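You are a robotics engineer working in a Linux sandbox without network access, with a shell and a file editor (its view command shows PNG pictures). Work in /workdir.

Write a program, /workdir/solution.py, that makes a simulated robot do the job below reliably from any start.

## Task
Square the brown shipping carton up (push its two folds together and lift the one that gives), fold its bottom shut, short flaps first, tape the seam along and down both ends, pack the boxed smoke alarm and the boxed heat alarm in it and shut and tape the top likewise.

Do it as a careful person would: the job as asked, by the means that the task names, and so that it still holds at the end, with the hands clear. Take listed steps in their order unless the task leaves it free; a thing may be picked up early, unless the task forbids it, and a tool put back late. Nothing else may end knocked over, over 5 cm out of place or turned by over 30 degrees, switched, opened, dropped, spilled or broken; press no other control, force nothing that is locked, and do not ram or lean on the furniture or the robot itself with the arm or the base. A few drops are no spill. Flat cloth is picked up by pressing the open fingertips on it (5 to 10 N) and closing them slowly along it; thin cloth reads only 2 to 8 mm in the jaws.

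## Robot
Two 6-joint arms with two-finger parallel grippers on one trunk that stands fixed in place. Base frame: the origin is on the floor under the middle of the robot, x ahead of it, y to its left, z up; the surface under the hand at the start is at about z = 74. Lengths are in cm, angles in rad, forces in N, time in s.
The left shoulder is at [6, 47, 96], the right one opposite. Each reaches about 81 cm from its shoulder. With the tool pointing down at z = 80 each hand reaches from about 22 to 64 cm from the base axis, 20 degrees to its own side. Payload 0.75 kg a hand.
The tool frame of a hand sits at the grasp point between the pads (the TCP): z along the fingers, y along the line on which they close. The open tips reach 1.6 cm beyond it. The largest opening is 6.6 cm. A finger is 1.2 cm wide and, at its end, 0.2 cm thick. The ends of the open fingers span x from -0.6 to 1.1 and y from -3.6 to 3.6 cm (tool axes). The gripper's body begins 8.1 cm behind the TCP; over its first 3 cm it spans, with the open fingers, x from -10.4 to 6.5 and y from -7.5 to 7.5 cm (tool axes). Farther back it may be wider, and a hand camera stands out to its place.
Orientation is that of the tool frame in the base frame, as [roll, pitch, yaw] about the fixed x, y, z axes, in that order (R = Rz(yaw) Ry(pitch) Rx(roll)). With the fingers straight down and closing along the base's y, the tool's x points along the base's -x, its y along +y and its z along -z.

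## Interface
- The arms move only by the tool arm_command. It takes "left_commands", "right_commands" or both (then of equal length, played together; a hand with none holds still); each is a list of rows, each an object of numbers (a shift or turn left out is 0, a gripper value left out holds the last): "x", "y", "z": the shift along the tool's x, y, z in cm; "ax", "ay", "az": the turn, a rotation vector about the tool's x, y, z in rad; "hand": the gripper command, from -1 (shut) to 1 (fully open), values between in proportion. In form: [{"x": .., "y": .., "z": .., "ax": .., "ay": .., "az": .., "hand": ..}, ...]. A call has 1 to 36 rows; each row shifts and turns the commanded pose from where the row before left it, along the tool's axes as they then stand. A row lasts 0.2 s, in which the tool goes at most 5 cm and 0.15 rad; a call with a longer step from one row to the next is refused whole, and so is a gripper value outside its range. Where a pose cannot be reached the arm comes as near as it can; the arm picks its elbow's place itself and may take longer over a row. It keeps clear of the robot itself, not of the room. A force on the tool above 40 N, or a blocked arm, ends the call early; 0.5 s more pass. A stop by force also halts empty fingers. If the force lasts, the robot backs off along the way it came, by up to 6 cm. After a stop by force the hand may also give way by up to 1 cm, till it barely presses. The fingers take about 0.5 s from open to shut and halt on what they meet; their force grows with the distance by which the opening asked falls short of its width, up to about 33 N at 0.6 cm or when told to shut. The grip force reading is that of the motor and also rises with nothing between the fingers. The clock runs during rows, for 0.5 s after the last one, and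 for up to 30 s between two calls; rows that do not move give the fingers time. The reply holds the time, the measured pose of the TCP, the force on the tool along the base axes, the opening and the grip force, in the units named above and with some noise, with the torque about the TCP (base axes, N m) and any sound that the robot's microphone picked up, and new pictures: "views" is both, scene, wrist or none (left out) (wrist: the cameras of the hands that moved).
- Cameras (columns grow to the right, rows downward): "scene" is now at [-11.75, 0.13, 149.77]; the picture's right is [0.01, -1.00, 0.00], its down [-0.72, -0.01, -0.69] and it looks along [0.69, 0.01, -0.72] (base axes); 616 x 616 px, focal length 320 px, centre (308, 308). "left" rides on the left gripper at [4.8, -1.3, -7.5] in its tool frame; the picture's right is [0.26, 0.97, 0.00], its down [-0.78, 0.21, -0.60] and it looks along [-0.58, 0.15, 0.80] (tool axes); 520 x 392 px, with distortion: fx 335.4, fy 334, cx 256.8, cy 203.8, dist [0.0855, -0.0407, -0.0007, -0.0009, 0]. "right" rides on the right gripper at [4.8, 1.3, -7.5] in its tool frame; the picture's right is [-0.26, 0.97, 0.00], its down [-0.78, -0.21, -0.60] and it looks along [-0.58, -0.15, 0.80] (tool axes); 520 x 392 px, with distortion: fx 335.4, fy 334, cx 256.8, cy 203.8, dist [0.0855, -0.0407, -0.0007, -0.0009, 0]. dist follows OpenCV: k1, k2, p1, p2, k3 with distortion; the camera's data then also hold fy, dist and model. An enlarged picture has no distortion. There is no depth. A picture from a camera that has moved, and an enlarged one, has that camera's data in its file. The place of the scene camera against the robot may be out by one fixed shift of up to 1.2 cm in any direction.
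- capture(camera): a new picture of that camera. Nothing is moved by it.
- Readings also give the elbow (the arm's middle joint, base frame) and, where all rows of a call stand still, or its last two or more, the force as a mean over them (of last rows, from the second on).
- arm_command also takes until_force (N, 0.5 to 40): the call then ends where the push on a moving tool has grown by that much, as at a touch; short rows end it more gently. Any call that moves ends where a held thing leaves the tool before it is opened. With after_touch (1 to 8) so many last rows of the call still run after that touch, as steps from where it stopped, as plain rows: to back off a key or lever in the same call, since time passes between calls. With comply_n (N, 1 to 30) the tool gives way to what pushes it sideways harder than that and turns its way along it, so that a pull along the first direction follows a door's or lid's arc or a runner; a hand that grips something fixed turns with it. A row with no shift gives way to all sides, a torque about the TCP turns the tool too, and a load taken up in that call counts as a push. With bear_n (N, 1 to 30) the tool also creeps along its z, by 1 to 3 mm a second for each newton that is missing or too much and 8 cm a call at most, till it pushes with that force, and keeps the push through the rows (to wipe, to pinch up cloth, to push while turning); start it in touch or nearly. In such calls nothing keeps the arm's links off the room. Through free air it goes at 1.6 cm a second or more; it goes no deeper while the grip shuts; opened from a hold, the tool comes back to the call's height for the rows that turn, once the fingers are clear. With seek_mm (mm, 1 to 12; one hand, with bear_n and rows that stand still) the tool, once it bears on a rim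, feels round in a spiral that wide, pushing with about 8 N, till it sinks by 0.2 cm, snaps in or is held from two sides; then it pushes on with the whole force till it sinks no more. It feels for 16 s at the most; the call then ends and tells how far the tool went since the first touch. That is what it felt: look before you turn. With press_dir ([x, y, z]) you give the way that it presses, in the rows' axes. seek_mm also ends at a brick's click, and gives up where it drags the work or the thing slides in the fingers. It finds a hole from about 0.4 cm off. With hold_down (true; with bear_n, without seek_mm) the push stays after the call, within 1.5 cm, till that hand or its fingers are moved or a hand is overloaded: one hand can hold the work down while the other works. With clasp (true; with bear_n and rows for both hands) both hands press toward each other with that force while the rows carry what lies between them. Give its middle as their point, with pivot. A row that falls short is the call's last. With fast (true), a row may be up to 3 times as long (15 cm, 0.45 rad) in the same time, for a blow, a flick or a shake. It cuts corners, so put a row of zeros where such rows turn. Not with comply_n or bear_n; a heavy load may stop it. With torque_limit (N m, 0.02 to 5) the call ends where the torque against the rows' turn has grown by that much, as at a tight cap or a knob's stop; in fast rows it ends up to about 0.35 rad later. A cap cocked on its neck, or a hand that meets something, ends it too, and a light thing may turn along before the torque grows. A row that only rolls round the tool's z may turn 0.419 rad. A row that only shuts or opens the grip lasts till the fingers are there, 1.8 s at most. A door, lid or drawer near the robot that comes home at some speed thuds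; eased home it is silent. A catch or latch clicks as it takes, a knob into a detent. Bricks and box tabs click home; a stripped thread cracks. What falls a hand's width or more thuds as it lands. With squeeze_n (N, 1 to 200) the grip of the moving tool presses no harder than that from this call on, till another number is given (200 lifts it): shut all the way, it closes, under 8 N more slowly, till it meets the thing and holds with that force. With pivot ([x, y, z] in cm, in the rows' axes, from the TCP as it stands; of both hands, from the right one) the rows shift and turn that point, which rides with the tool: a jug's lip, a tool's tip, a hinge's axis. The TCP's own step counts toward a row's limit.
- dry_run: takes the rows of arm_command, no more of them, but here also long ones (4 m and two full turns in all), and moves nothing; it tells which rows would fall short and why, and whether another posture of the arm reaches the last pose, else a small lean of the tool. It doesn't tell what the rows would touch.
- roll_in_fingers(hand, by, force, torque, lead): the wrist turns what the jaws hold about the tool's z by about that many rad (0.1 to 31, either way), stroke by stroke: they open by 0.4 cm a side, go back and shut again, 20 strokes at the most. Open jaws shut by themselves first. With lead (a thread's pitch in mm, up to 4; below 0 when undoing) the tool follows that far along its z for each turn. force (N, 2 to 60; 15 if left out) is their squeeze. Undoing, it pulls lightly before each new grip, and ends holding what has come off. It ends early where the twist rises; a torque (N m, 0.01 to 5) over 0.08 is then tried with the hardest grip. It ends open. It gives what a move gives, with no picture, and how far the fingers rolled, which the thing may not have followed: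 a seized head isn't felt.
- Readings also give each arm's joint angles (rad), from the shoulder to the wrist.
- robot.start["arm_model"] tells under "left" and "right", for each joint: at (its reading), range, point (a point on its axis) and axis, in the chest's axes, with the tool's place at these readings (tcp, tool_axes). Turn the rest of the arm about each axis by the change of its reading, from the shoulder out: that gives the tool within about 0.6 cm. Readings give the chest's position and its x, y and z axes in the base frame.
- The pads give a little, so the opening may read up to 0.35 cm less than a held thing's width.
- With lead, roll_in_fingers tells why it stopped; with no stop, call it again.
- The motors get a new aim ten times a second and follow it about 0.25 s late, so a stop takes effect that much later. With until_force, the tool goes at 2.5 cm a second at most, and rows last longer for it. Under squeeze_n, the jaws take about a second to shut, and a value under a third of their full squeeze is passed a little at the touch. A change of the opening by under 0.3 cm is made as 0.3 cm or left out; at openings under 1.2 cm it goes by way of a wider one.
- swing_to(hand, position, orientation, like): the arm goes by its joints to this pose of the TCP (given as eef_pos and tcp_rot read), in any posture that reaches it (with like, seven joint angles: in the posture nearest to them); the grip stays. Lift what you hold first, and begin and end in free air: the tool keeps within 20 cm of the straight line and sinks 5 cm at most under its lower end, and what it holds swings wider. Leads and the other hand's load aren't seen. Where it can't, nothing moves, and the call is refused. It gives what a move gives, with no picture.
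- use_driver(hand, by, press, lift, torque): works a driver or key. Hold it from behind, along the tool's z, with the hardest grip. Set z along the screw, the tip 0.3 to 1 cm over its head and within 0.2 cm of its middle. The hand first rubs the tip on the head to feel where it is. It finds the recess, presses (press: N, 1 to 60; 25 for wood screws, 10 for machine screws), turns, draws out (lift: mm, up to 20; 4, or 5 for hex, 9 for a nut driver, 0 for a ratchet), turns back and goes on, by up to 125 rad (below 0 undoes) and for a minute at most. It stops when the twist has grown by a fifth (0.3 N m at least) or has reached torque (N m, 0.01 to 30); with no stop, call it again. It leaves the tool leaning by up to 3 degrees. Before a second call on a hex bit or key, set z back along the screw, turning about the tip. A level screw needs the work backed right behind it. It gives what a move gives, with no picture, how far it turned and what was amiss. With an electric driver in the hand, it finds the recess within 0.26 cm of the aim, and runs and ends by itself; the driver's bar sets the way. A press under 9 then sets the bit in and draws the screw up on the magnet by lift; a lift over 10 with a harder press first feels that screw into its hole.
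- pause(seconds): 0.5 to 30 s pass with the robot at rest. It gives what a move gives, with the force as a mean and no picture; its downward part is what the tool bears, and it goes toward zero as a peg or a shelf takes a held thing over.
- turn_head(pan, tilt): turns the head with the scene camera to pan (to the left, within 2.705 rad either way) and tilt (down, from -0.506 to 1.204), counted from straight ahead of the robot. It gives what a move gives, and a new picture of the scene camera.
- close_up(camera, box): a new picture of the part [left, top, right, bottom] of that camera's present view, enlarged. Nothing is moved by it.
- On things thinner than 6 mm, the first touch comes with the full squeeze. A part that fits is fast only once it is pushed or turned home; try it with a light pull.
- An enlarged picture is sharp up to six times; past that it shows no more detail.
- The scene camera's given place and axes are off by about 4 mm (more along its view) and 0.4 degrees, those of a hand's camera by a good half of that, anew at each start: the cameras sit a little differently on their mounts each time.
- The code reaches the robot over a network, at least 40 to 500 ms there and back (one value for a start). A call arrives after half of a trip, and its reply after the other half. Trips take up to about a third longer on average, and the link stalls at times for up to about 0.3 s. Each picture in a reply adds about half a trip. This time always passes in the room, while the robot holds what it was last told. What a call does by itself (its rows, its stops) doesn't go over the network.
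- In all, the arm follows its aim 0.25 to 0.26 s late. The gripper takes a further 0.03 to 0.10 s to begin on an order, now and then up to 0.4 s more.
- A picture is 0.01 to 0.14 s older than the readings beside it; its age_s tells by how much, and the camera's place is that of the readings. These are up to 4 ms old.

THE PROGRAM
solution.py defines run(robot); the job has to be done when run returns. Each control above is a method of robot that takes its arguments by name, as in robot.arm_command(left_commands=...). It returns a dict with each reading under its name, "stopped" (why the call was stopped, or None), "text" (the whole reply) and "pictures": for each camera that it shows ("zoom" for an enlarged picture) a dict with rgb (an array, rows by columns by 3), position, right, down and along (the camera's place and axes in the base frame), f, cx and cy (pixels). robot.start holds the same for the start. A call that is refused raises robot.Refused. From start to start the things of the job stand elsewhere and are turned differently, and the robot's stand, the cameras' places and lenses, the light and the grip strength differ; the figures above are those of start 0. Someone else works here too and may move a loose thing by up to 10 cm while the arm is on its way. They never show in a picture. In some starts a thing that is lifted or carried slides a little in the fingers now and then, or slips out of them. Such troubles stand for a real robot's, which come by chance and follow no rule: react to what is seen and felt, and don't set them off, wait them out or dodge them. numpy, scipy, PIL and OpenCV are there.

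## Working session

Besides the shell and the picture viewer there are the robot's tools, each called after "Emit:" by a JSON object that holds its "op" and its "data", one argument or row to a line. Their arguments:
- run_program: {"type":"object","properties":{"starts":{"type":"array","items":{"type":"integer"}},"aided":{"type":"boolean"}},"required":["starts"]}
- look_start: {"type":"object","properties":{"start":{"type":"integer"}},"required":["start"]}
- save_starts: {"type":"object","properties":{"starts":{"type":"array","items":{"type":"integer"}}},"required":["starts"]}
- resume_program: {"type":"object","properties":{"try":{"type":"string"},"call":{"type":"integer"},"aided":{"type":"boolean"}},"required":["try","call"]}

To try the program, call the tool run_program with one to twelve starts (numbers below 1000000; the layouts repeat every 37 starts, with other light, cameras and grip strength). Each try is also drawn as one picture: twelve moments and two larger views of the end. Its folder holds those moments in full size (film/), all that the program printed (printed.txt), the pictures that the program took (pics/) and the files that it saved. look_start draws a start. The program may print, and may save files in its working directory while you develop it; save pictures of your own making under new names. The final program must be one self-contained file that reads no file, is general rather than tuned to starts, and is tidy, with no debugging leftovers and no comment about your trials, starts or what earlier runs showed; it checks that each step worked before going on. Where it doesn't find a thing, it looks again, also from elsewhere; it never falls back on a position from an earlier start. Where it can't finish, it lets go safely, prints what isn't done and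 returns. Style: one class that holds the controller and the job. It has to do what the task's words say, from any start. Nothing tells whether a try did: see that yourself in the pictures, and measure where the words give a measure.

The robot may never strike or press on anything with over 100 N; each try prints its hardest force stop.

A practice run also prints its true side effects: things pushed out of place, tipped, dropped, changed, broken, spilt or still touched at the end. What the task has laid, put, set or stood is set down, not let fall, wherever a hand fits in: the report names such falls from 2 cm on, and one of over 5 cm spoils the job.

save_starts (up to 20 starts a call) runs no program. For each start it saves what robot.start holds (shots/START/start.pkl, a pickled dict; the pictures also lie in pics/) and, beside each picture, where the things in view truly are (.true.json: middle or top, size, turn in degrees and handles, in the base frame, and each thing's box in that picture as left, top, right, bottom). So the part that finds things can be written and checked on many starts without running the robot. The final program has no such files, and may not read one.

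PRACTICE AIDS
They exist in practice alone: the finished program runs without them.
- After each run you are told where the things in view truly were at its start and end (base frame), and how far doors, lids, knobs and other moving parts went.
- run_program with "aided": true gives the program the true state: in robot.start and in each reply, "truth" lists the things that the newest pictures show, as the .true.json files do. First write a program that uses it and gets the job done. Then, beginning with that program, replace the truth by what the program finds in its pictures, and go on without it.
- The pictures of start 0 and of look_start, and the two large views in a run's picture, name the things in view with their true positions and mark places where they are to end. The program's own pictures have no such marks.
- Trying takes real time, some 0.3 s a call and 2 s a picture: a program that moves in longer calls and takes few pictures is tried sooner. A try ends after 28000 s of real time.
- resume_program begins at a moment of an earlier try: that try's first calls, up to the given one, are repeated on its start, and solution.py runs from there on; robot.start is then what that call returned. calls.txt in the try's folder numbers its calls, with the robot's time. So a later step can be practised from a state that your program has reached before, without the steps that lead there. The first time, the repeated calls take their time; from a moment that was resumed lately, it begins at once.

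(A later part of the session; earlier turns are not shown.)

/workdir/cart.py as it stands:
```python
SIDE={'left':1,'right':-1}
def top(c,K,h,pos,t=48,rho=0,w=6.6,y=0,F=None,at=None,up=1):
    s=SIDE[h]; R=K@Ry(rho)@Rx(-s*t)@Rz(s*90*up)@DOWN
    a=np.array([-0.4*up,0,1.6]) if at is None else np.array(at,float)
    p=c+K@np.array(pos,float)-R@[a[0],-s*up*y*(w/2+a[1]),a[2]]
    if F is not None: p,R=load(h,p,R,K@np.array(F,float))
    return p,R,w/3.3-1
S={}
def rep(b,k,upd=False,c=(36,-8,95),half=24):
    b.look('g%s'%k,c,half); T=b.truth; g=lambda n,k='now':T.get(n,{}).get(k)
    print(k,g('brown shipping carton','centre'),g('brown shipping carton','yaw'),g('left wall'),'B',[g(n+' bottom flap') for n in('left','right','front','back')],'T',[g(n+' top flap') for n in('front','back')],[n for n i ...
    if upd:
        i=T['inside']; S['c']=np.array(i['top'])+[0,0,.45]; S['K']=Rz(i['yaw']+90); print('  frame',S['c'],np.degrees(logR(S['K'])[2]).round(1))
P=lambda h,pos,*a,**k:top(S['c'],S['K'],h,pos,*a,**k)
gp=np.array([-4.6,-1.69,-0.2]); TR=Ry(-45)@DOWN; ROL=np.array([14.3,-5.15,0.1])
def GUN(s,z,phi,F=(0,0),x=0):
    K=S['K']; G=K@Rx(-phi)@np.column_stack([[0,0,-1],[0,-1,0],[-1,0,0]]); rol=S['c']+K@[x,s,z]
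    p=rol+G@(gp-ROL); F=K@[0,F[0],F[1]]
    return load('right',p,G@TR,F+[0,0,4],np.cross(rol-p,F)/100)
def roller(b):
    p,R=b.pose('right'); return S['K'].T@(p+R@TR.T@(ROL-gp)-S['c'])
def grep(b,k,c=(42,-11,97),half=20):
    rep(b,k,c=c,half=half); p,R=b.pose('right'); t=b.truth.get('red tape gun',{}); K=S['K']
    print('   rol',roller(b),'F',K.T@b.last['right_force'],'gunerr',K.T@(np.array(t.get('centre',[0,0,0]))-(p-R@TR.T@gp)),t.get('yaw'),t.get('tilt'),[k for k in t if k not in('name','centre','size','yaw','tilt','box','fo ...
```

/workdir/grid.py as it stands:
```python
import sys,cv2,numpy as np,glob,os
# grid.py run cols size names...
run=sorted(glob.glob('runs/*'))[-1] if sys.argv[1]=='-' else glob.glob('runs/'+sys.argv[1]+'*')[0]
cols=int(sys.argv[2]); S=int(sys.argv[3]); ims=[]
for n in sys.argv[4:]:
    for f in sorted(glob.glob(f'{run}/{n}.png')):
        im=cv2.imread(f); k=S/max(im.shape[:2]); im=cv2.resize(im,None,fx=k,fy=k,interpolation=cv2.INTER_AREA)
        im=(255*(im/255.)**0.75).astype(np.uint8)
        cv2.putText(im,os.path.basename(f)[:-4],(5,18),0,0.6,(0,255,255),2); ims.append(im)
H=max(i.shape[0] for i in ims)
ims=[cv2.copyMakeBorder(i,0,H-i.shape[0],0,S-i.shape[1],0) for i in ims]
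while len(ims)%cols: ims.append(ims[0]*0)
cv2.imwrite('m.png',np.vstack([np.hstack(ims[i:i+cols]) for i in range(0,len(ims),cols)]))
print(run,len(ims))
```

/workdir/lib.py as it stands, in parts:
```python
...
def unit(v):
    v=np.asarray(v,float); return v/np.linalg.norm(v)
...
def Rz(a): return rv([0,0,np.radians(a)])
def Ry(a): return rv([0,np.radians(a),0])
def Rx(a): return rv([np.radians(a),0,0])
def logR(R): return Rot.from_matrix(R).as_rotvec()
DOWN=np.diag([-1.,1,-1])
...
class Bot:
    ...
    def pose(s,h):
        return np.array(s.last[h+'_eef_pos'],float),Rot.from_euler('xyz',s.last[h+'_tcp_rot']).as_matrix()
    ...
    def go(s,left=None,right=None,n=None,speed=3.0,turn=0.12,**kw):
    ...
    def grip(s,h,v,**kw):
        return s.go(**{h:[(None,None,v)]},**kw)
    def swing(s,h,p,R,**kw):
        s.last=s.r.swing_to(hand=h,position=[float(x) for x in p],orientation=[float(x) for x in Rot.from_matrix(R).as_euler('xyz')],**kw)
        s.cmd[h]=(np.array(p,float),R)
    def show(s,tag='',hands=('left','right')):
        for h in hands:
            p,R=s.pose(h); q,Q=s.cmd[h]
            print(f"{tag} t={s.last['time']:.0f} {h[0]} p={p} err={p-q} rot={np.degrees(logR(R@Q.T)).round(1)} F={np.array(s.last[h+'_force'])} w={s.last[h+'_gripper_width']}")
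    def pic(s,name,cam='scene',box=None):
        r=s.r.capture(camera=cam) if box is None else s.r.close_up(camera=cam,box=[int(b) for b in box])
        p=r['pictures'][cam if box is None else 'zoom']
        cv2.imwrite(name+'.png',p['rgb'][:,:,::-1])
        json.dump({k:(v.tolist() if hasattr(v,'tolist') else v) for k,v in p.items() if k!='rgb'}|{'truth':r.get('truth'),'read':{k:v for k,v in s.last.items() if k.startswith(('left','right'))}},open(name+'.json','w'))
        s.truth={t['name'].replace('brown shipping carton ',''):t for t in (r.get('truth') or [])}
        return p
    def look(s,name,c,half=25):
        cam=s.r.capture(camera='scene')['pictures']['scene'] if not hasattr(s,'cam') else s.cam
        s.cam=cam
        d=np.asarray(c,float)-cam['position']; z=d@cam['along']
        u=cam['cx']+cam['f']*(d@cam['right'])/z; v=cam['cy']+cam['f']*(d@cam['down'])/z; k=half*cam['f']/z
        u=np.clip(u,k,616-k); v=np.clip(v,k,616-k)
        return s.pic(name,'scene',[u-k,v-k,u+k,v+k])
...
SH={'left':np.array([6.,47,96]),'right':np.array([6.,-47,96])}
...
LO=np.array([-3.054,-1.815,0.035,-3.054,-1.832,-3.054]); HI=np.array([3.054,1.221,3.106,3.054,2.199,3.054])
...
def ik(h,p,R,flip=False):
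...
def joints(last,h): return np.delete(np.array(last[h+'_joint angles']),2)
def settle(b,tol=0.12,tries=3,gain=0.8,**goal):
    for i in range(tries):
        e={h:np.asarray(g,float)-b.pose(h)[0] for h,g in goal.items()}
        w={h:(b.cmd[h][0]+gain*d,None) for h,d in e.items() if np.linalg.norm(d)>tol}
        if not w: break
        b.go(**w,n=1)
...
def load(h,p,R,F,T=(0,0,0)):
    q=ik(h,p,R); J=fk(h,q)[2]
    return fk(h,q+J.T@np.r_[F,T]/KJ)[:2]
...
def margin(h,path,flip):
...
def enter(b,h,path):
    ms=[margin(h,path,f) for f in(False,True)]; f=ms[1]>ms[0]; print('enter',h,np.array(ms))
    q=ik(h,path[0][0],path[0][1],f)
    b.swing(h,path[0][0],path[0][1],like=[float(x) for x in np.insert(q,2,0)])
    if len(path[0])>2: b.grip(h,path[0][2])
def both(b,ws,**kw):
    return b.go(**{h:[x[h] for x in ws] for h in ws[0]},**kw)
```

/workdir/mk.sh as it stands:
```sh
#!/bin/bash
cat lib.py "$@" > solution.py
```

Emit:
{"op": "resume_program", "data": {
  "try": "040_start15",
  "call": 134,
  "aided": true
}}

```text
start 15: the program ran to its end; ended at 261 s after 16 calls; force stops 0; side effects: shipper back bottom is still touched; shipper front bottom is still touched; sh gun is still touched; picture: runs/041_start15/film.png
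truly, at the start (base frame, cm): brown shipping carton middle [42.2, -13.6, 74.2], turned -95.0 degrees; boxed smoke alarm middle [35.0, 18.5, 79.2], turned -89.0 degrees; brown shipping carton inside top [36.5, -13.0, 82.8], turned -95.0 degrees; boxed heat alarm middle [52.0, 17.8, 79.2], turned -13.0 degrees; brown shipping carton left bottom flap middle [32.3, -9.1, 74.9], turned to 0.0 degrees (shut 90.0, open 0.0); brown shipping carton front bottom flap middle [31.6, -12.5, 74.2], turned to 0.0 degrees (shut 90.0, open 0.0); brown shipping carton left wall middle [42.5, -10.1, 74.9], turned to 2.0 degrees (shut 90.0, open 0.0); brown shipping carton back bottom flap middle [30.0, -29.5, 75.2], turned to 0.0 degrees (shut 90.0, open 0.0); brown shipping carton back wall middle [40.6, -30.5, 75.2], turned to 178.0 degrees (shut 90.0, open 0.0); brown shipping carton left top flap middle [52.7, -11.0, 74.9], turned to 0.0 degrees (shut 90.0, open 0.0); brown shipping carton front top flap middle [52.8, -14.6, 74.2], turned to 0.0 degrees (shut 90.0, open 0.0); brown shipping carton back top flap middle [51.2, -31.5, 75.2], turned to 0.0 degrees (shut 90.0, open 0.0)
truly, at the end (base frame, cm): brown shipping carton middle [33.5, -12.9, 88.9], turned -45.0 degrees; boxed smoke alarm middle [30.8, 16.6, 76.6], turned -102.0 degrees; brown shipping carton inside top [39.7, -6.6, 94.4], turned -45.0 degrees; boxed heat alarm middle [52.0, 17.8, 79.2], turned -13.0 degrees; brown shipping carton left bottom flap middle [34.2, -1.4, 94.6], turned to 89.8 degrees (shut 90.0, open 0.0); red tape gun middle [50.5, -18.0, 107.4], turned -66.0 degrees; brown shipping carton left wall middle [31.2, 1.6, 88.7], turned to 87.7 degrees (shut 90.0, open 0.0); brown shipping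 carton front bottom flap middle [36.6, -9.7, 95.1], turned to 90.1 degrees (shut 90.0, open 0.0); brown shipping carton back bottom flap middle [43.2, -4.0, 95.0], turned to 89.2 degrees (shut 90.0, open 0.0); brown shipping carton back wall middle [46.2, -1.0, 88.5], turned to 92.3 degrees (shut 90.0, open 0.0); brown shipping carton right bottom flap middle [45.6, -12.3, 94.7], turned to 89.8 degrees (shut 90.0, open 0.0); brown shipping carton left top flap middle [31.1, 1.5, 78.5], turned to 0.0 degrees (shut 90.0, open 0.0); brown shipping carton front top flap middle [33.2, -13.3, 78.3], turned to -4.0 degrees (shut 90.0, open 0.0); brown shipping carton right wall middle [48.5, -15.5, 88.7], turned to 87.7 degrees (shut 90.0, open 0.0); brown shipping carton back top flap middle [45.2, -2.0, 78.1], turned to 16.6 degrees (shut 90.0, open 0.0); carton leaflet middle [72.9, -21.8, 87.3], turned -92.0 degrees
truly, parts that move: brown shipping carton left bottom flap turns from 90 (shut) to 0 (open) degrees: 0 at the start, 0 to 90 on the way, 89.8 at the end; brown shipping carton front bottom flap turns from 90 (shut) to 0 (open) degrees: 0 at the start, 0 to 90.3 on the way, 90.1 at the end; brown shipping carton left wall turns from 90 (shut) to 0 (open) degrees: 2 at the start, 2 to 89.8 on the way, 87.7 at the end; brown shipping carton back bottom flap turns from 90 (shut) to 0 (open) degrees: 0 at the start, 0 to 90.3 on the way, 89.2 at the end; brown shipping carton back wall turns from 90 (shut) to 0 (open) degrees: 178 at the start, 90.2 to 178 on the way, 92.3 at the end; brown shipping carton left top flap turns from 90 (shut) to 0 (open) degrees: 0 at the start, 0 to 0 on the way, 0 at the end; brown shipping carton front top flap turns from 90 (shut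) to 0 (open) degrees: 0 at the start, -4 to 12.4 on the way, -4 at the end; brown shipping carton back top flap turns from 90 (shut) to 0 (open) degrees: 0 at the start, 0 to 16.6 on the way, 16.6 at the end
0 [33.5, -13.0, 88.9] -45.0 87.7 B [89.8, 89.8, 90.0, 89.2] T [-3.9, 16.5] [] 
   rol [ -0.53 -16.6   -0.73] F [-12.37   6.86  -8.4 ] gunerr [-0.32 -0.12 -0.3 ] 149.0 87 ['handles']
1 [33.5, -13.0, 88.9] -45.0 87.7 B [89.8, 89.8, 90.0, 89.2] T [-4.0, 16.5] [] 
   rol [ -0.58 -15.41  -6.53] F [ 16.48 -11.1   -2.1 ] gunerr [-0.36 -0.09 -0.23] 153.0 86 ['handles']
2 [33.5, -12.9, 88.9] -45.0 87.7 B [89.8, 89.8, 90.0, 89.2] T [-4.0, 16.6] [] 
   rol [ -0.37 -12.68  -6.23] F [ 15.7  -14.71  -1.9 ] gunerr [-0.33 -0.05 -0.32] 152.0 86 ['handles']
  TEXT heard: rip
3 [33.5, -12.9, 88.9] -45.0 87.7 B [89.8, 89.8, 90.1, 89.2] T [-4.0, 16.6] [] 
   rol [ -0.5  -12.48  -4.35] F [  3.39  -6.51 -11.9 ] gunerr [-0.23 -0.13 -0.16] 151.0 86 ['handles']
  TEXT heard: rip
4 [33.5, -12.9, 88.9] -45.0 87.7 B [89.8, 89.8, 90.1, 89.2] T [-4.0, 16.6] [] 
   rol [ -0.32 -12.39  -1.57] F [  0.35  -6.01 -10.3 ] gunerr [-0.29 -0.16 -0.35] 149.0 87 ['handles']
5 [33.5, -12.9, 88.9] -45.0 87.7 B [89.8, 89.8, 90.1, 89.2] T [-4.0, 16.6] [] 
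   rol [ -0.83 -12.95  -1.35] F [12.94 -6.43  1.2 ] gunerr [-0.27 -0.15 -0.33] 152.0 87 ['handles']
6 [33.5, -12.9, 88.9] -45.0 87.7 B [89.8, 89.8, 90.1, 89.2] T [-4.0, 16.6] [] 
   rol [ -1.36 -12.25  -2.12] F [ 15.91 -12.23   0.6 ] gunerr [-0.14 -0.22 -0.19] -151.0 87 ['handles']
7 [33.5, -12.9, 88.9] -45.0 87.7 B [89.8, 89.8, 90.1, 89.2] T [-4.0, 16.6] [] 
   rol [ -1.27 -10.58  -2.06] F [ 17.18 -13.79   1.5 ] gunerr [-0.14 -0.6   0.17] -65.0 84 ['handles']
```

```bash
cd /workdir; python3 grid.py - 4 380 'g?'
```

```text
runs/041_start15 8
```

View /workdir/m.png

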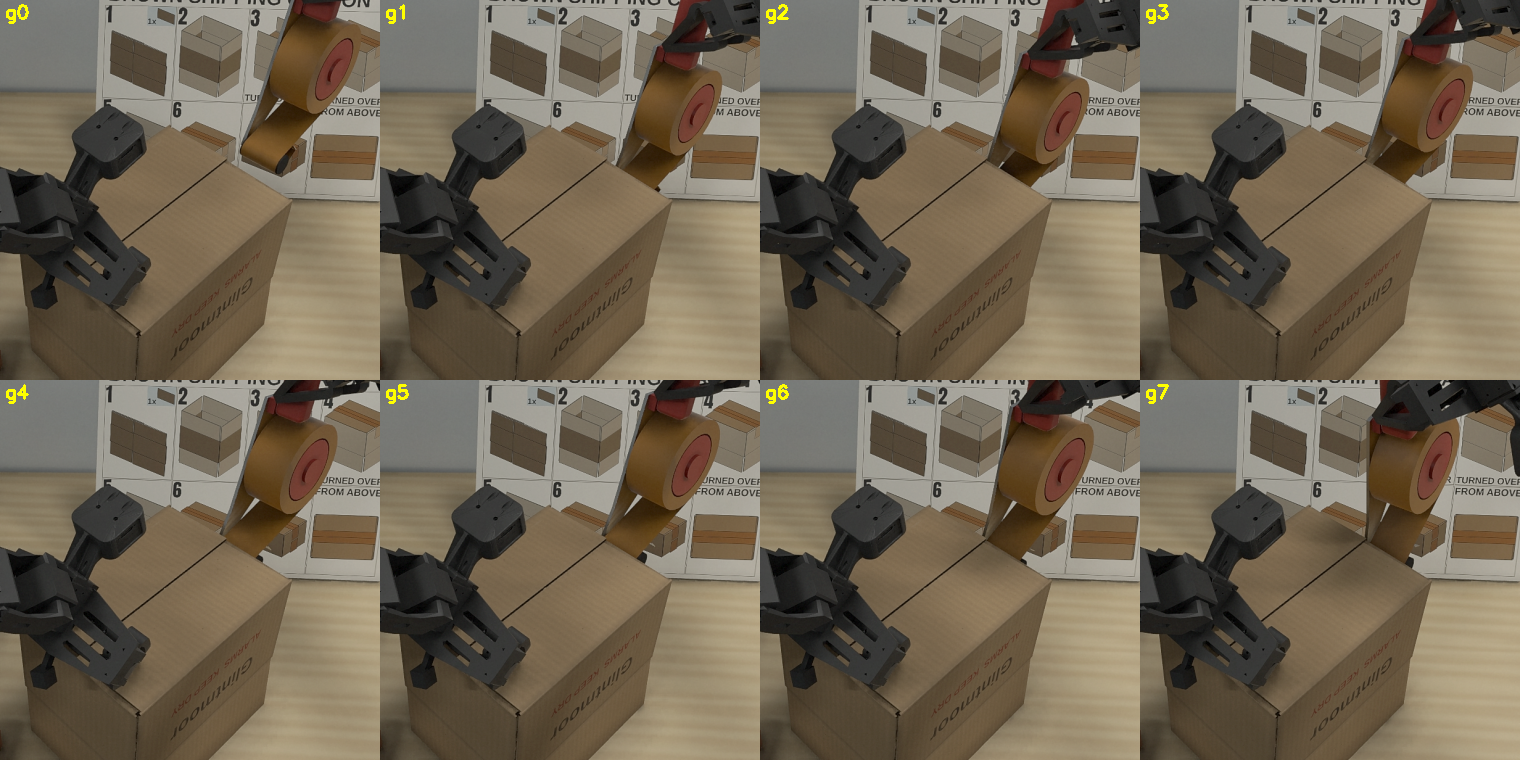

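```bash
cd /workdir
cat >> cart.py <<'EOF'
OFF=np.zeros(3)
def roll(b,s,z,phi,F=(0,0),x=0,speed=.7,gain=.7):
    t=np.array([x,s,z]); u=t+OFF
    b.go(right=GUN(u[1],u[2],phi,F,u[0]),speed=speed,turn=.06)
    e=t-roller(b); f=np.r_[0,F]
    if f.any(): f=unit(f); e-=f*(f@e)
    OFF[:]+=gain*e
EOF
cat > e19.py <<'EOF'
def run(robot):
    b=Bot(robot)
    S['c']=np.array([39.7,-7.1,94.85]); S['K']=Rz(45)
    print(roller(b)); b.go(right=(None,None),n=3); print(roller(b))
    for i in range(3): roll(b,-15.5,-4.5,-15,speed=1.5)
    grep(b,'0'); print(OFF,b.truth['red tape gun'])
    roll(b,-13.4,-4.5,-15,(7,0)); roll(b,-13.4,-3,-15,(7,0)); grep(b,'1')
    for z in(-1.5,0,1): roll(b,-13.4,z,-15,(6,0))
    grep(b,'2')
    roll(b,-12.8,1.8,-15,(3,-3)); grep(b,'3')
    roll(b,-11.5,1.55,-15,(0,-7)); grep(b,'4')
    roll(b,-10,1.55,-15,(0,-7)); roll(b,-8,1.55,-15,(0,-7)); grep(b,'5')
    roll(b,-6,1.55,-15,(0,-7)); roll(b,-4,1.55,-15,(0,-7)); grep(b,'6'); print(joints(b.last,'right'))
    roll(b,-2,1.55,-15,(0,-7)); roll(b,0,1.55,-15,(0,-7)); grep(b,'7'); print(joints(b.last,'right'),OFF)
EOF
./mk.sh cart.py e19.py
```

```text
(no output)
```

Emit:
{"op": "resume_program", "data": {
  "try": "040_start15",
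  "call": 134,
  "aided": true
}}

```text
start 15: the program ran to its end; ended at 273 s after 26 calls; force stops 0; side effects: shipper is still touched; shipper left is still touched; shipper back bottom is still touched; shipper front bottom is still touched; sh gun is still touched; picture: runs/042_start15/film.png
truly, at the start (base frame, cm): brown shipping carton middle [42.2, -13.6, 74.2], turned -95.0 degrees; boxed smoke alarm middle [35.0, 18.5, 79.2], turned -89.0 degrees; brown shipping carton inside top [36.5, -13.0, 82.8], turned -95.0 degrees; boxed heat alarm middle [52.0, 17.8, 79.2], turned -13.0 degrees; brown shipping carton left bottom flap middle [32.3, -9.1, 74.9], turned to 0.0 degrees (shut 90.0, open 0.0); brown shipping carton front bottom flap middle [31.6, -12.5, 74.2], turned to 0.0 degrees (shut 90.0, open 0.0); brown shipping carton left wall middle [42.5, -10.1, 74.9], turned to 2.0 degrees (shut 90.0, open 0.0); brown shipping carton back bottom flap middle [30.0, -29.5, 75.2], turned to 0.0 degrees (shut 90.0, open 0.0); brown shipping carton back wall middle [40.6, -30.5, 75.2], turned to 178.0 degrees (shut 90.0, open 0.0); brown shipping carton left top flap middle [52.7, -11.0, 74.9], turned to 0.0 degrees (shut 90.0, open 0.0); brown shipping carton front top flap middle [52.8, -14.6, 74.2], turned to 0.0 degrees (shut 90.0, open 0.0); brown shipping carton back top flap middle [51.2, -31.5, 75.2], turned to 0.0 degrees (shut 90.0, open 0.0)
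truly, at the end (base frame, cm): brown shipping carton middle [27.3, -7.5, 88.9], turned -35.0 degrees; boxed smoke alarm middle [30.9, 17.6, 76.6], turned -102.0 degrees; brown shipping carton inside top [32.3, -0.4, 94.6], turned -35.0 degrees; boxed heat alarm middle [52.0, 17.8, 79.2], turned -13.0 degrees; brown shipping carton front bottom flap middle [29.8, -4.0, 95.2], turned to 89.8 degrees (shut 90.0, open 0.0); brown shipping carton back bottom flap middle [35.3, 2.8, 95.2], turned to 89.8 degrees (shut 90.0, open 0.0); brown shipping carton right bottom flap middle [39.1, -5.0, 94.8], turned to 89.7 degrees (shut 90.0, open 0.0); red tape gun middle [45.5, -12.3, 106.2], turned -62.0 degrees; brown shipping carton left bottom flap middle [26.0, 3.8, 94.8], turned to 89.7 degrees (shut 90.0, open 0.0); brown shipping carton right wall middle [42.5, -7.7, 88.9], turned to 87.8 degrees (shut 90.0, open 0.0); brown shipping carton left wall middle [22.6, 6.4, 88.9], turned to 87.8 degrees (shut 90.0, open 0.0); brown shipping carton front top flap middle [27.2, -7.6, 78.3], turned to -0.8 degrees (shut 90.0, open 0.0); brown shipping carton left top flap middle [22.6, 6.4, 78.6], turned to 0.2 degrees (shut 90.0, open 0.0); carton leaflet middle [72.9, -21.8, 87.3], turned -92.0 degrees
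truly, parts that move: brown shipping carton left bottom flap turns from 90 (shut) to 0 (open) degrees: 0 at the start, 0 to 89.8 on the way, 89.7 at the end; brown shipping carton front bottom flap turns from 90 (shut) to 0 (open) degrees: 0 at the start, 0 to 90.1 on the way, 89.8 at the end; brown shipping carton left wall turns from 90 (shut) to 0 (open) degrees: 2 at the start, 2 to 87.8 on the way, 87.8 at the end; brown shipping carton back bottom flap turns from 90 (shut) to 0 (open) degrees: 0 at the start, 0 to 89.8 on the way, 89.8 at the end; brown shipping carton back wall turns from 90 (shut) to 0 (open) degrees: 178 at the start, 92.2 to 178 on the way, 92.2 at the end; brown shipping carton left top flap turns from 90 (shut) to 0 (open) degrees: 0 at the start, 0 to 0.2 on the way, 0.2 at the end; brown shipping carton front top flap turns from 90 (shut) to 0 (open) degrees: 0 at the start, -4 to 0 on the way, -0.8 at the end; brown shipping carton back top flap turns from 90 (shut) to 0 (open) degrees: 0 at the start, 0 to 16.7 on the way, 6.1 at the end
[ -0.46 -16.37  -0.71]
[ -0.44 -16.39  -0.7 ]
0 [33.5, -13.0, 88.9] -45.0 87.7 B [89.8, 89.8, 90.0, 89.2] T [-4.0, 16.6] [] 
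   rol [ -0.09 -15.45  -4.62] F [15.34 -9.4  -1.1 ] gunerr [-0.35  0.01 -0.27] 145.0 88 ['handles']
[-0.42  0.45  0.6 ] {'name': 'red tape gun', 'centre': [56.6, -24.4, 102.4], 'size': [30.7, 12.5, 5.8], 'yaw': 145.0, 'tilt': 88, 'foot_top_z': [86.0, 118.8], 'handles': [[57.0, -24.3, 111.9]]}
  TEXT heard: rip
1 [33.5, -12.9, 88.9] -45.0 87.7 B [89.8, 89.8, 90.1, 89.2] T [-4.0, 16.6] [] 
   rol [ -0.14 -12.32  -3.54] F [  4.31  -7.28 -11.  ] gunerr [-0.32 -0.13 -0.27] 142.0 88 ['handles']
  TEXT heard: rip
  TEXT heard: rip
  TEXT heard: rip
2 [33.5, -12.9, 88.9] -45.0 87.7 B [89.8, 89.8, 90.1, 89.2] T [-4.0, 16.6] [] 
   rol [  0.09 -11.8    1.66] F [-2.76 -2.05 -9.4 ] gunerr [-0.3  -0.19 -0.3 ] 137.0 89 ['handles']
3 [33.5, -12.9, 88.9] -45.0 87.7 B [89.8, 89.8, 90.1, 89.2] T [-4.0, 16.7] [] 
   rol [  0.05 -11.89   1.48] F [ 15.06 -10.68   2.2 ] gunerr [-0.29 -0.21 -0.34] 138.0 89 ['handles']
4 [33.5, -12.9, 88.9] -45.0 87.7 B [89.8, 89.8, 90.1, 89.2] T [-4.0, 16.7] [] 
   rol [ -0.67 -12.31  -0.39] F [15.41 -8.63  1.7 ] gunerr [-0.28 -0.11 -0.29] 146.0 88 ['handles']
  TEXT heard: rip
5 [33.5, -12.9, 88.9] -45.0 87.7 B [89.8, 89.8, 90.1, 89.2] T [-4.0, 16.7] [] 
   rol [ -0.27 -11.48  -1.01] F [ 15.13 -14.28   0.1 ] gunerr [-0.21 -0.32 -0.24] 169.0 89 ['handles']
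6 [33.4, -12.9, 89.0] -44.0 87.7 B [89.8, 89.8, 90.1, 89.2] T [-2.6, 15.1] [] 
   rol [ 0.35 -8.46 -1.49] F [ 14.71 -20.08   1.5 ] gunerr [-0.16 -1.19  0.27] -60.0 83 ['handles']
[0.56 0.13 1.39 0.27 0.87 2.79]
  STOP stopped in row 4 (right hand): the arm was blocked; the commanded pose is now the measured
  TEXT right hand out of reach, approached as far as the arm can: row 14 (row 14: joint 6 at its end (1 is at the shoulder); short by 0.9 cm and 0.017 rad)
  STOP None
7 [27.3, -7.5, 88.9] -35.0 87.8 B [89.7, 89.7, 89.8, 89.8] T [-0.8, None] [] 
   rol [-0.05 -1.35 -2.34] F [13.51 -6.15 -2.5 ] gunerr [-0.31 -0.66 -0.36] -62.0 88 ['handles']
[0.72 0.12 1.43 0.15 0.85 2.99] [-0.02 16.46 -0.04]
```

```bash
cd /workdir; python3 grid.py - 4 380 'g?'
```

```text
runs/042_start15 8
```

View /workdir/m.png

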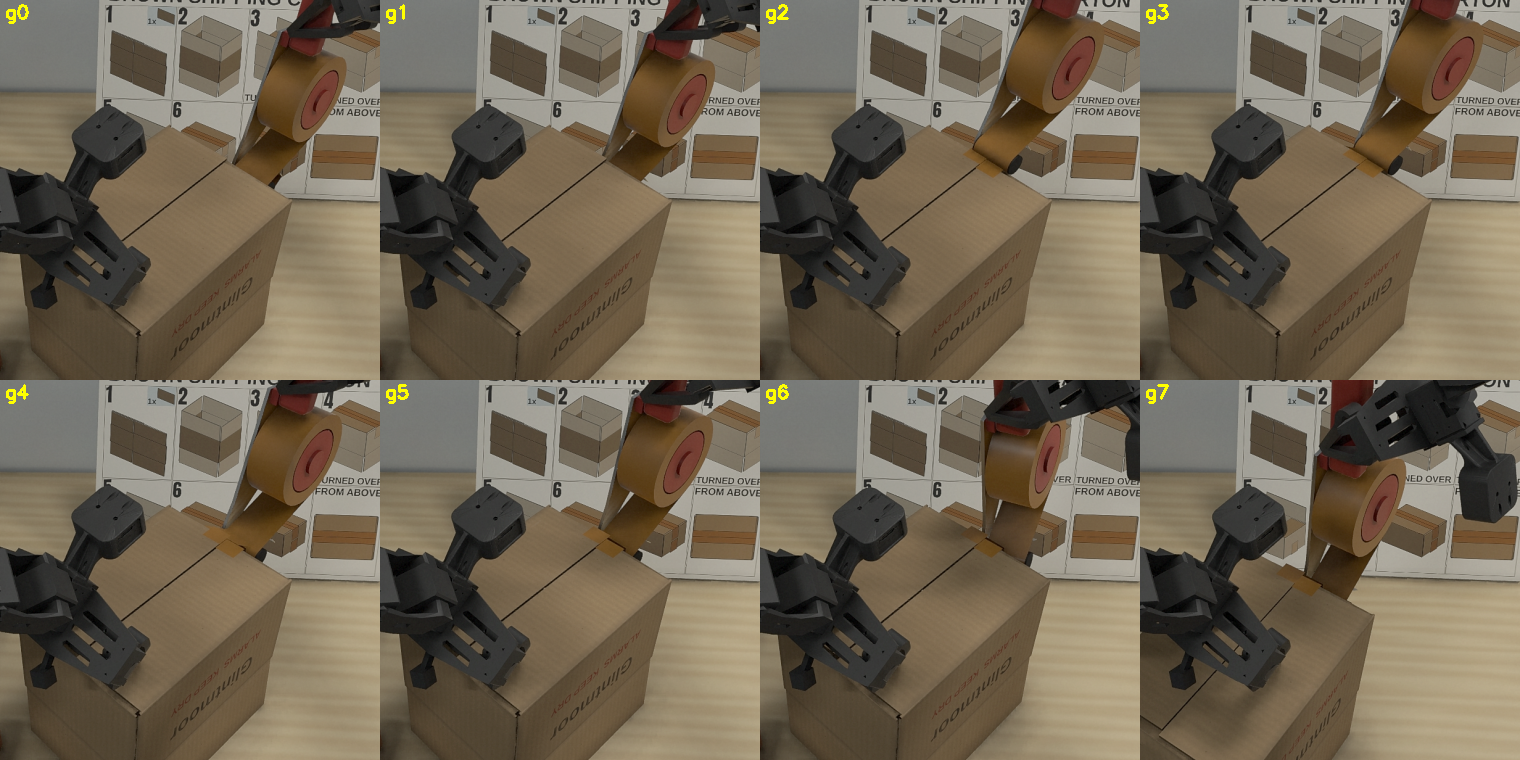

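```bash
cd /workdir
cat > t3.py <<'EOF'
exec(open('lib.py').read()); exec(open('cart.py').read())
import sys
def G0(c,K,s,z,phi,TR):
    G=K@Rx(-phi)@np.column_stack([[0,0,-1],[0,-1,0],[-1,0,0]]); return c+K@[0,s,z]+G@(gp-ROL),G@TR
def prof(a,b,e):
    W=[(-15.5,-5,a),(-12,-5,a),(-12,2,a),(-6,1.5,a+(b-a)*.25),(0,1.5,(a+b)/2),(6,1.5,a+(b-a)*.75),(13.5,1.5,b),(13.5,-5,e),(16,-5,e)]
    return W
def marg(c,K,W,TR):
    out=[]
    for f in(0,1):
        m=9;prev=None;j=-1
        for s,z,ph in W:
            p,R=G0(c,K,s,z,ph,TR); q=ik('right',p,R,f)
            if q is None: m=-9;break
            d=np.linalg.norm(p-R[:,2]*19.98-SH['right'])
            v=np.r_[np.minimum(q-LO,HI-q),(60.3-d)/12]
            if v.min()<m: m=v.min(); j=v.argmin()
            if prev is not None and np.abs(q-prev).max()>2.5: m=-5;break
            prev=q
        out.append((round(m,2),f,j))
    return max(out)
for name,TRx in(('nat',TR),('rolled',TR@Rz(180))):
  for a,b_,e in((-15,35,55),(0,35,45),(0,35,60)):
    print(name,a,b_,e)
    for yaw in range(-10,121,10):
        best=[]
        for zz in(94.85,86.6):
            r=[(marg(np.array([x,y,zz]),Rz(yaw),prof(a,b_,e),TRx),x,y) for x in range(32,50,3) for y in range(-27,4,3)]
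            best.append(max(r)); best.append(max(t for t in r if t[2]>=-12 and t[1]>=35))
        if best[0][0][0]>0: print('  ',yaw,[(float(t[0][0]),t[0][1],int(t[0][2]),t[1],t[2]) for t in best])
EOF
time python3 t3.py
```

```text
nat -15 35 55
nat 0 35 45
nat 0 35 60
rolled -15 35 55
   20 [(0.35, 0, 6, 35, -27), (-5.0, 1, 5, 47, 0), (0.43, 0, 1, 38, -27), (-5.0, 1, 5, 47, 0)]
   30 [(0.69, 0, 4, 44, -27), (-5.0, 1, 5, 47, 3), (0.61, 0, 1, 41, -27), (-5.0, 1, 5, 47, 3)]
   40 [(0.74, 0, 6, 41, -27), (0.05, 0, 6, 44, -12), (0.78, 0, 1, 44, -27), (0.19, 0, 6, 44, -12)]
   50 [(0.71, 0, 4, 35, -21), (0.54, 0, 6, 38, -12), (0.86, 0, 1, 38, -24), (0.54, 0, 1, 44, -12)]
   60 [(0.74, 0, 4, 32, -18), (0.49, 0, 6, 35, -12), (0.83, 0, 4, 32, -21), (0.7, 0, 1, 35, -12)]
   70 [(0.52, 0, 6, 32, -27), (0.17, 0, 6, 35, -12), (0.78, 0, 1, 32, -21), (0.51, 0, 6, 35, -12)]
   80 [(0.28, 0, 6, 32, -27), (-9.0, 1, -1, 47, 3), (0.54, 0, 6, 32, -21), (0.15, 0, 6, 35, -12)]
   90 [(0.07, 0, 6, 32, -27), (-9.0, 1, -1, 47, 3), (0.3, 0, 6, 32, -24), (-9.0, 1, -1, 47, 3)]
rolled 0 35 45
   10 [(0.21, 0, 6, 32, -27), (-9.0, 1, 6, 47, 3), (0.4, 0, 6, 32, -27), (-9.0, 1, 6, 47, 3)]
   20 [(0.52, 0, 6, 38, -27), (-5.0, 1, 3, 47, -12), (0.62, 0, 1, 35, -27), (-5.0, 1, 3, 47, -12)]
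   30 [(0.8, 0, 6, 47, -27), (-5.0, 1, 3, 47, -3), (0.78, 0, 1, 41, -27), (-5.0, 1, 3, 47, -3)]
   40 [(0.86, 0, 4, 41, -27), (0.21, 0, 6, 41, -12), (0.94, 0, 1, 44, -27), (0.39, 0, 6, 41, -12)]
   50 [(0.89, 0, 4, 38, -24), (0.65, 0, 6, 38, -12), (1.01, 0, 1, 41, -24), (0.69, 0, 1, 44, -12)]
   60 [(0.9, 0, 6, 35, -21), (0.74, 0, 6, 35, -12), (1.02, 0, 1, 35, -18), (0.87, 0, 1, 38, -12)]
   70 [(0.87, 0, 6, 32, -21), (0.51, 0, 6, 35, -12), (0.98, 0, 2, 32, -15), (0.87, 0, 1, 35, -12)]
   80 [(0.69, 0, 2, 32, -24), (0.28, 0, 6, 35, -12), (0.84, 0, 1, 32, -12), (0.65, 0, 6, 35, -12)]
   90 [(0.5, 0, 6, 32, -24), (0.04, 0, 6, 35, -12), (0.6, 0, 6, 32, -12), (0.39, 0, 6, 35, -12)]
   100 [(0.27, 0, 0, 32, -24), (-9.0, 1, -1, 47, 3), (0.36, 0, 2, 32, -15), (0.12, 0, 6, 35, -12)]
   110 [(0.01, 0, 0, 32, -21), (-9.0, 1, -1, 47, 3), (0.2, 0, 6, 32, -15), (-9.0, 1, -1, 47, 3)]
rolled 0 35 60
   20 [(0.26, 0, 6, 35, -27), (-5.0, 1, 3, 47, -12), (0.33, 0, 1, 38, -27), (-5.0, 1, 3, 47, -12)]
   30 [(0.63, 0, 1, 44, -27), (-5.0, 1, 3, 47, -3), (0.53, 0, 1, 41, -27), (-5.0, 1, 3, 47, -3)]
   40 [(0.76, 0, 4, 44, -27), (-0.01, 0, 6, 44, -12), (0.7, 0, 1, 47, -27), (0.09, 0, 6, 47, -12)]
   50 [(0.79, 0, 6, 41, -27), (0.52, 0, 6, 41, -12), (0.87, 0, 1, 44, -27), (0.47, 0, 1, 47, -12)]
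   60 [(0.76, 0, 4, 35, -15), (0.74, 0, 6, 35, -12), (0.88, 0, 4, 38, -24), (0.67, 0, 1, 41, -12)]
   70 [(0.77, 0, 4, 32, -18), (0.51, 0, 6, 35, -12), (0.91, 0, 4, 35, -18), (0.8, 0, 1, 35, -12)]
   80 [(0.66, 0, 6, 32, -21), (0.28, 0, 6, 35, -12), (0.84, 0, 1, 32, -12), (0.65, 0, 6, 35, -12)]
   90 [(0.45, 0, 6, 32, -21), (0.04, 0, 6, 35, -12), (0.6, 0, 6, 32, -12), (0.39, 0, 6, 35, -12)]
   100 [(0.25, 0, 6, 32, -21), (-9.0, 1, -1, 47, 3), (0.33, 0, 6, 32, -12), (0.12, 0, 6, 35, -12)]
real	0m7.058s
user	0m7.116s
sys	0m0.056s
```

```bash
cd /workdir; cat > t4.py <<'EOF'
exec(open('lib.py').read()); exec(open('cart.py').read())
import glob
pos=set()
for i in range(37):
    for cam in('scene','right'):
        for t in json.load(open(f'shots/{i}/pics/000_{cam}.true.json')):
            if t['name']=='red tape gun': pos.add((tuple(t['centre']),t['yaw']))
print(sorted(pos))
for c,yaw in sorted(pos):
    o=[]
    for d in(-12,-6,0,6,12):
        G=Rz(yaw+d); g=np.array(c)+Rz(yaw)@gp
        q=ik('right',g,G@Ry(-42)@DOWN@Rz(180)); q2=ik('right',g+[0,0,10],G@Ry(-42)@DOWN@Rz(180))
        o.append(np.degrees([q[3],q[5],q2[5]]).round().astype(int).tolist())
    print(c,o,q[[1,2,4]])
EOF
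python3 t4.py
```

```text
Traceback (most recent call last):
  File "/workdir/t4.py", line 7, in <module>
    if t['name']=='red tape gun': pos.add((tuple(t['centre']),t['yaw']))
       ~^^^^^^^^
TypeError: string indices must be integers, not 'str'
```

```bash
cd /workdir; python3 -c "
import json;d=json.load(open('shots/15/pics/000_scene.true.json'));print(d.keys() if isinstance(d,dict) else 0)"; sed -i "s/for t in json.load(open(f'shots\/{i}\/pics\/000_{cam}.true.json')):/for t in json.load(open(f'shots\/{i}\/pics\/000_{cam}.true.json'))['things']:/" t4.py; python3 t4.py
```

```text
dict_keys(['time_s', 'things'])
[((42.4, -63.8, 76.9), 5.0), ((42.4, -58.8, 76.9), 5.0), ((42.4, -53.8, 76.9), 5.0), ((42.4, -43.8, 76.9), 5.0), ((47.4, -63.8, 76.9), 5.0), ((47.4, -58.8, 76.9), 5.0), ((47.4, -53.8, 76.9), 5.0), ((47.4, -43.8, 76.9), 5.0)]
(42.4, -63.8, 76.9) [[132, 16, 63], [120, 20, 63], [109, 24, 63], [98, 28, 62], [89, 31, 61]] [0.49 2.3  0.66]
(42.4, -58.8, 76.9) [[148, 8, 57], [136, 11, 60], [124, 15, 60], [113, 19, 60], [103, 22, 59]] [0.45 2.43 0.63]
(42.4, -53.8, 76.9) [[164, 2, 42], [153, 4, 53], [141, 7, 57], [130, 10, 58], [118, 14, 58]] [0.42 2.54 0.63]
(42.4, -43.8, 76.9) [[-163, -2, -43], [-174, 0, -19], [174, 0, 19], [163, 2, 43], [152, 3, 53]] [0.39 2.67 0.66]
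(47.4, -63.8, 76.9) [[133, 22, 71], [120, 27, 71], [108, 32, 70], [98, 36, 69], [88, 39, 67]] [0.54 2.17 0.62]
(47.4, -58.8, 76.9) [[150, 12, 63], [137, 17, 66], [124, 22, 67], [113, 27, 67], [102, 31, 66]] [0.49 2.29 0.58]
(47.4, -53.8, 76.9) [[166, 5, 44], [153, 9, 58], [141, 14, 63], [129, 18, 64], [117, 23, 65]] [0.46 2.39 0.56]
(47.4, -43.8, 76.9) [[-162, -5, -48], [-174, -2, -21], [173, 2, 25], [161, 6, 50], [149, 10, 59]] [0.43 2.5  0.54]
```

```bash
cd /workdir; sed -i 's/^gp=np.array(\[-4.6,-1.69,-0.2\]); TR=Ry(-45)@DOWN;/gp=np.array([-4.2,-1.69,-0.2]); TR=Ry(-45)@DOWN@Rz(180);/' cart.py; cat > e18.py <<'EOF'
def run(robot):
    b=Bot(robot); rep(b,'0',1)
    c0,K0=S['c'],S['K']; a0=np.degrees(logR(K0)[2]); c1=np.array([38,-11,c0[2]]); A=55
    hold=lambda c,K,z,F=(0,0):{h:top(c,K,h,[0,s*8.5,z],35,0,6.6,0,(-s*F[0],0,F[1]),up=-1) for h,s in SIDE.items()}
    ws=[hold(c0,K0,10),hold(c0,K0,.8,(0,-4))]+[hold(c0+(c1-c0)*k,Rz(a0+(A-a0)*k),.8,(5,-4)) for k in np.linspace(0,1,16)]
    for h in('right','left'):
        b.go(**{h:(b.pose(h)[0]+[0,SIDE[h]*2,10],None)},speed=1.5)
        enter(b,h,[w[h] for w in ws]); b.go(**{h:ws[1][h]},speed=1.5)
    rep(b,'1'); both(b,ws[3:],speed=1.5); rep(b,'2'); b.show()
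    b.go(**hold(c1,Rz(A),.8,(0,-4)),n=2); rep(b,'3',1); b.show()
    b.go(right=(b.pose('right')[0]+[0,-2,8],None)); b.go(left=P('left',[0,8.5,.6],35,F=(0,0,-10),up=-1),n=3); rep(b,'4',1); b.show()
    G=Rz(5); g=np.array([42.4,-53.8,76.9])+G@gp
    b.swing('right',g+[0,0,25],G@TR,like=[float(x) for x in np.insert(ik('right',g+[0,0,25],G@TR),2,0)])
    b.go(right=(g+[0,0,8],G@TR,0.5),speed=1.5); b.go(right=(g,None),speed=1); settle(b,right=g); b.show('at',['right'])
    b.grip('right',-1); b.look('g5',g+[0,0,5],20)
    b.go(right=(g+[0,0,10],None),speed=1); b.look('g6',g+[0,0,10],20); print(b.truth.get('red tape gun')); b.show('up',['right']); b.go(right=(g+[0,5,32],None))
    path=[GUN(-17,0,-5),GUN(-13.4,-4.5,-5),GUN(-12,1.6,-5),GUN(0,1.6,10),GUN(12,1.6,35),GUN(13.4,-4.5,55)]
    print([margin('right',path,f) for f in(0,1)],[ik('right',*w) for w in path])
    p,R=path[0]; b.go(right=(p+[0,-8,0],R)); b.go(right=(p,R)); grep(b,'7',c=(40,-15,100),half=28); b.pic('h5','right'); print(b.truth.get('red tape gun'),b.cmd)
EOF
./mk.sh cart.py e18.py
```

```text
(no output)
```

Emit:
{"op": "resume_program", "data": {
  "try": "037_start15",
  "call": 100,
  "aided": true
}}

```text
start 15: the program ran to its end; ended at 236 s after 33 calls; force stops 0; side effects: shipper back bottom is still touched; shipper front bottom is still touched; sh gun is still touched; picture: runs/043_start15/film.png
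truly, at the start (base frame, cm): brown shipping carton middle [42.2, -13.6, 74.2], turned -95.0 degrees; boxed smoke alarm middle [35.0, 18.5, 79.2], turned -89.0 degrees; brown shipping carton inside top [36.5, -13.0, 82.8], turned -95.0 degrees; boxed heat alarm middle [52.0, 17.8, 79.2], turned -13.0 degrees; brown shipping carton left bottom flap middle [32.3, -9.1, 74.9], turned to 0.0 degrees (shut 90.0, open 0.0); brown shipping carton front bottom flap middle [31.6, -12.5, 74.2], turned to 0.0 degrees (shut 90.0, open 0.0); brown shipping carton left wall middle [42.5, -10.1, 74.9], turned to 2.0 degrees (shut 90.0, open 0.0); brown shipping carton back bottom flap middle [30.0, -29.5, 75.2], turned to 0.0 degrees (shut 90.0, open 0.0); brown shipping carton back wall middle [40.6, -30.5, 75.2], turned to 178.0 degrees (shut 90.0, open 0.0); brown shipping carton left top flap middle [52.7, -11.0, 74.9], turned to 0.0 degrees (shut 90.0, open 0.0); brown shipping carton front top flap middle [52.8, -14.6, 74.2], turned to 0.0 degrees (shut 90.0, open 0.0); brown shipping carton back top flap middle [51.2, -31.5, 75.2], turned to 0.0 degrees (shut 90.0, open 0.0)
truly, at the end (base frame, cm): brown shipping carton middle [33.3, -16.6, 88.9], turned -39.0 degrees; boxed smoke alarm middle [30.8, 16.6, 76.6], turned -102.0 degrees; brown shipping carton inside top [38.7, -9.8, 94.6], turned -39.0 degrees; boxed heat alarm middle [52.0, 17.8, 79.2], turned -13.0 degrees; brown shipping carton left bottom flap middle [32.7, -5.2, 94.8], turned to 89.9 degrees (shut 90.0, open 0.0); red tape gun middle [44.3, -47.6, 107.6], turned -4.0 degrees; brown shipping carton left wall middle [29.4, -2.4, 88.9], turned to 87.7 degrees (shut 90.0, open 0.0); brown shipping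 carton front bottom flap middle [36.0, -13.2, 95.2], turned to 90.2 degrees (shut 90.0, open 0.0); brown shipping carton back bottom flap middle [41.9, -6.8, 95.2], turned to 90.1 degrees (shut 90.0, open 0.0); brown shipping carton back wall middle [44.6, -3.5, 88.9], turned to 92.3 degrees (shut 90.0, open 0.0); brown shipping carton right bottom flap middle [45.2, -14.8, 94.8], turned to 89.9 degrees (shut 90.0, open 0.0); brown shipping carton left top flap middle [29.4, -2.4, 78.6], turned to 0.0 degrees (shut 90.0, open 0.0); brown shipping carton front top flap middle [33.1, -16.8, 78.3], turned to -3.4 degrees (shut 90.0, open 0.0); brown shipping carton right wall middle [48.5, -17.6, 88.9], turned to 87.7 degrees (shut 90.0, open 0.0); brown shipping carton right top flap middle [48.4, -17.7, 78.6], turned to -0.0 degrees (shut 90.0, open 0.0); orange dust cap middle [38.5, -75.5, 75.0], turned -90.0 degrees
truly, parts that move: brown shipping carton left bottom flap turns from 90 (shut) to 0 (open) degrees: 0 at the start, 0 to 90 on the way, 89.9 at the end; brown shipping carton front bottom flap turns from 90 (shut) to 0 (open) degrees: 0 at the start, 0 to 90.3 on the way, 90.2 at the end; brown shipping carton left wall turns from 90 (shut) to 0 (open) degrees: 2 at the start, 2 to 88.5 on the way, 87.7 at the end; brown shipping carton back bottom flap turns from 90 (shut) to 0 (open) degrees: 0 at the start, 0 to 90.3 on the way, 90.1 at the end; brown shipping carton back wall turns from 90 (shut) to 0 (open) degrees: 178 at the start, 91.5 to 178 on the way, 92.3 at the end; brown shipping carton left top flap turns from 90 (shut) to 0 (open) degrees: 0 at the start, 0 to 0 on the way, 0 at the end; brown shipping carton front top flap turns from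 90 (shut) to 0 (open) degrees: 0 at the start, -3.4 to 3.7 on the way, -3.4 at the end; brown shipping carton back top flap turns from 90 (shut) to 0 (open) degrees: 0 at the start, 0 to 0 on the way, 0 at the end
11] err=[1.84 0.91 0.39] rot=[-0.3 -0.5  1.8] F=[-0.3 15.8  7. ] w=6.51
 t=206 r p=[ 45.69 -16.65  97.53] err=[ 0.45 -0.9   0.56] rot=[ 0.6  0.1 -1. ] F=[-12.3  -8.9   8.1] w=6.51
3 [33.0, -17.1, 88.9] -38.0 87.8 B [90.0, 90.0, 90.3, 90.3] T [-0.1, None] [] 
  frame [ 38.4  -10.3   95.05] 52.0
 t=207 l p=[30.42 -5.69 97.13] err=[-0.05 -0.04  0.48] rot=[-0.6 -0.2  0. ] F=[-2.9  6.4 10. ] w=6.56
 t=207 r p=[ 45.71 -16.69  97.51] err=[ 0.25 -0.39  0.62] rot=[ 1.2 -0.5  0.1] F=[ 3.7 -1.5 13.7] w=6.54
4 [33.3, -16.7, 88.9] -38.0 87.7 B [89.7, 89.7, 90.0, 90.0] T [-3.2, None] [] 
  frame [38.7  -9.9  95.05] 52.0
 t=211 l p=[30.78 -5.22 97.08] err=[-0.23 -0.89  1.72] rot=[-3.4 -0.6  1.4] F=[  2.5 -12.5  17.6] w=6.6
 t=211 r p=[ 45.73 -18.78 104.77] err=[ 0.02 -0.09 -0.74] rot=[-0.4  0.8 -0.2] F=[-12.3  -5.3  -4.8] w=6.6
at t=224 r p=[ 38.27 -55.78  76.49] err=[-0.56  0.42 -0.82] rot=[0.7 1.3 0.1] F=[-2.2  1.8 -8.4] w=5.0
{'name': 'red tape gun', 'centre': [41.8, -53.0, 85.3], 'size': [30.7, 12.5, 5.8], 'yaw': 6.0, 'tilt': 7, 'foot_top_z': [80.5, 90.1], 'handles': [[32.8, -55.7, 86.4]]}
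up t=229 r p=[ 37.69 -55.62  85.29] err=[-0.67  0.23 -1.41] rot=[0.6 2.  0.4] F=[  1.8  -3.2 -11.6] w=2.18
[np.float64(0.6804497388257454), -5] [array([ 0.27,  0.29,  1.12,  0.55,  1.13, -0.69]), array([ 0.34,  0.2 ,  1.4 ,  0.57,  0.93, -0.73]), array([ 0.37,  0.19,  1.21,  0.49,  1.09, -0.59]), array([ 0.89, -0.01,  1.46, -0.14,  0.89, -0.05]), array([ 1.52,  0.25,  1.24, -0.9 ,  1.26,  0.47]), array([ 1.69,  0.54,  1.23, -1.19,  1.39,  0.62])]
  TEXT right hand out of reach, approached as far as the arm can: row 3 (row 3: joint 6 at its end (1 is at the shoulder); short by 1.0 cm and 0.087 rad)
  STOP None
  TEXT right hand out of reach, approached as far as the arm can: row 1 (row 1: joint 6 at its end (1 is at the shoulder); short by 1.5 cm and 0.105 rad)
  STOP None
7 [33.3, -16.6, 88.9] -39.0 87.7 B [89.9, 89.9, 90.2, 90.1] T [-3.4, None] [] 
   rol [-22.81 -42.1   10.11] F [-2.16  6.18 -9.7 ] gunerr [ 0.12 -0.05 -0.25] -4.0 16 ['handles']
{'name': 'red tape gun', 'centre': [44.3, -47.6, 107.6], 'size': [30.7, 12.5, 5.8], 'yaw': -4.0, 'tilt': 16, 'foot_top_z': [100.4, 114.9], 'handles': [[35.0, -48.6, 109.5]]} {'left': (array([31.01, -4.33, 95.36]), array([[-0.66,  0.61,  0.44],
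       [ 0.52,  0.79, -0.32],
       [-0.54,  0.02, -0.84]])), 'right': (array([ 39.85, -48.98, 107.95]), array([[ 0.78, -0.1 ,  0.61],
       [-0.18, -0.98,  0.07],
       [ 0.59, -0.16, -0.79]]))}
```

```bash
cd /workdir; python3 grid.py - 3 480 g3 g4 g5 g6 g7 h5; tail -2 runs/043*/calls.txt
```

```text
runs/043_start15 6
132 235.4 s close_up
133 236.0 s capture
```

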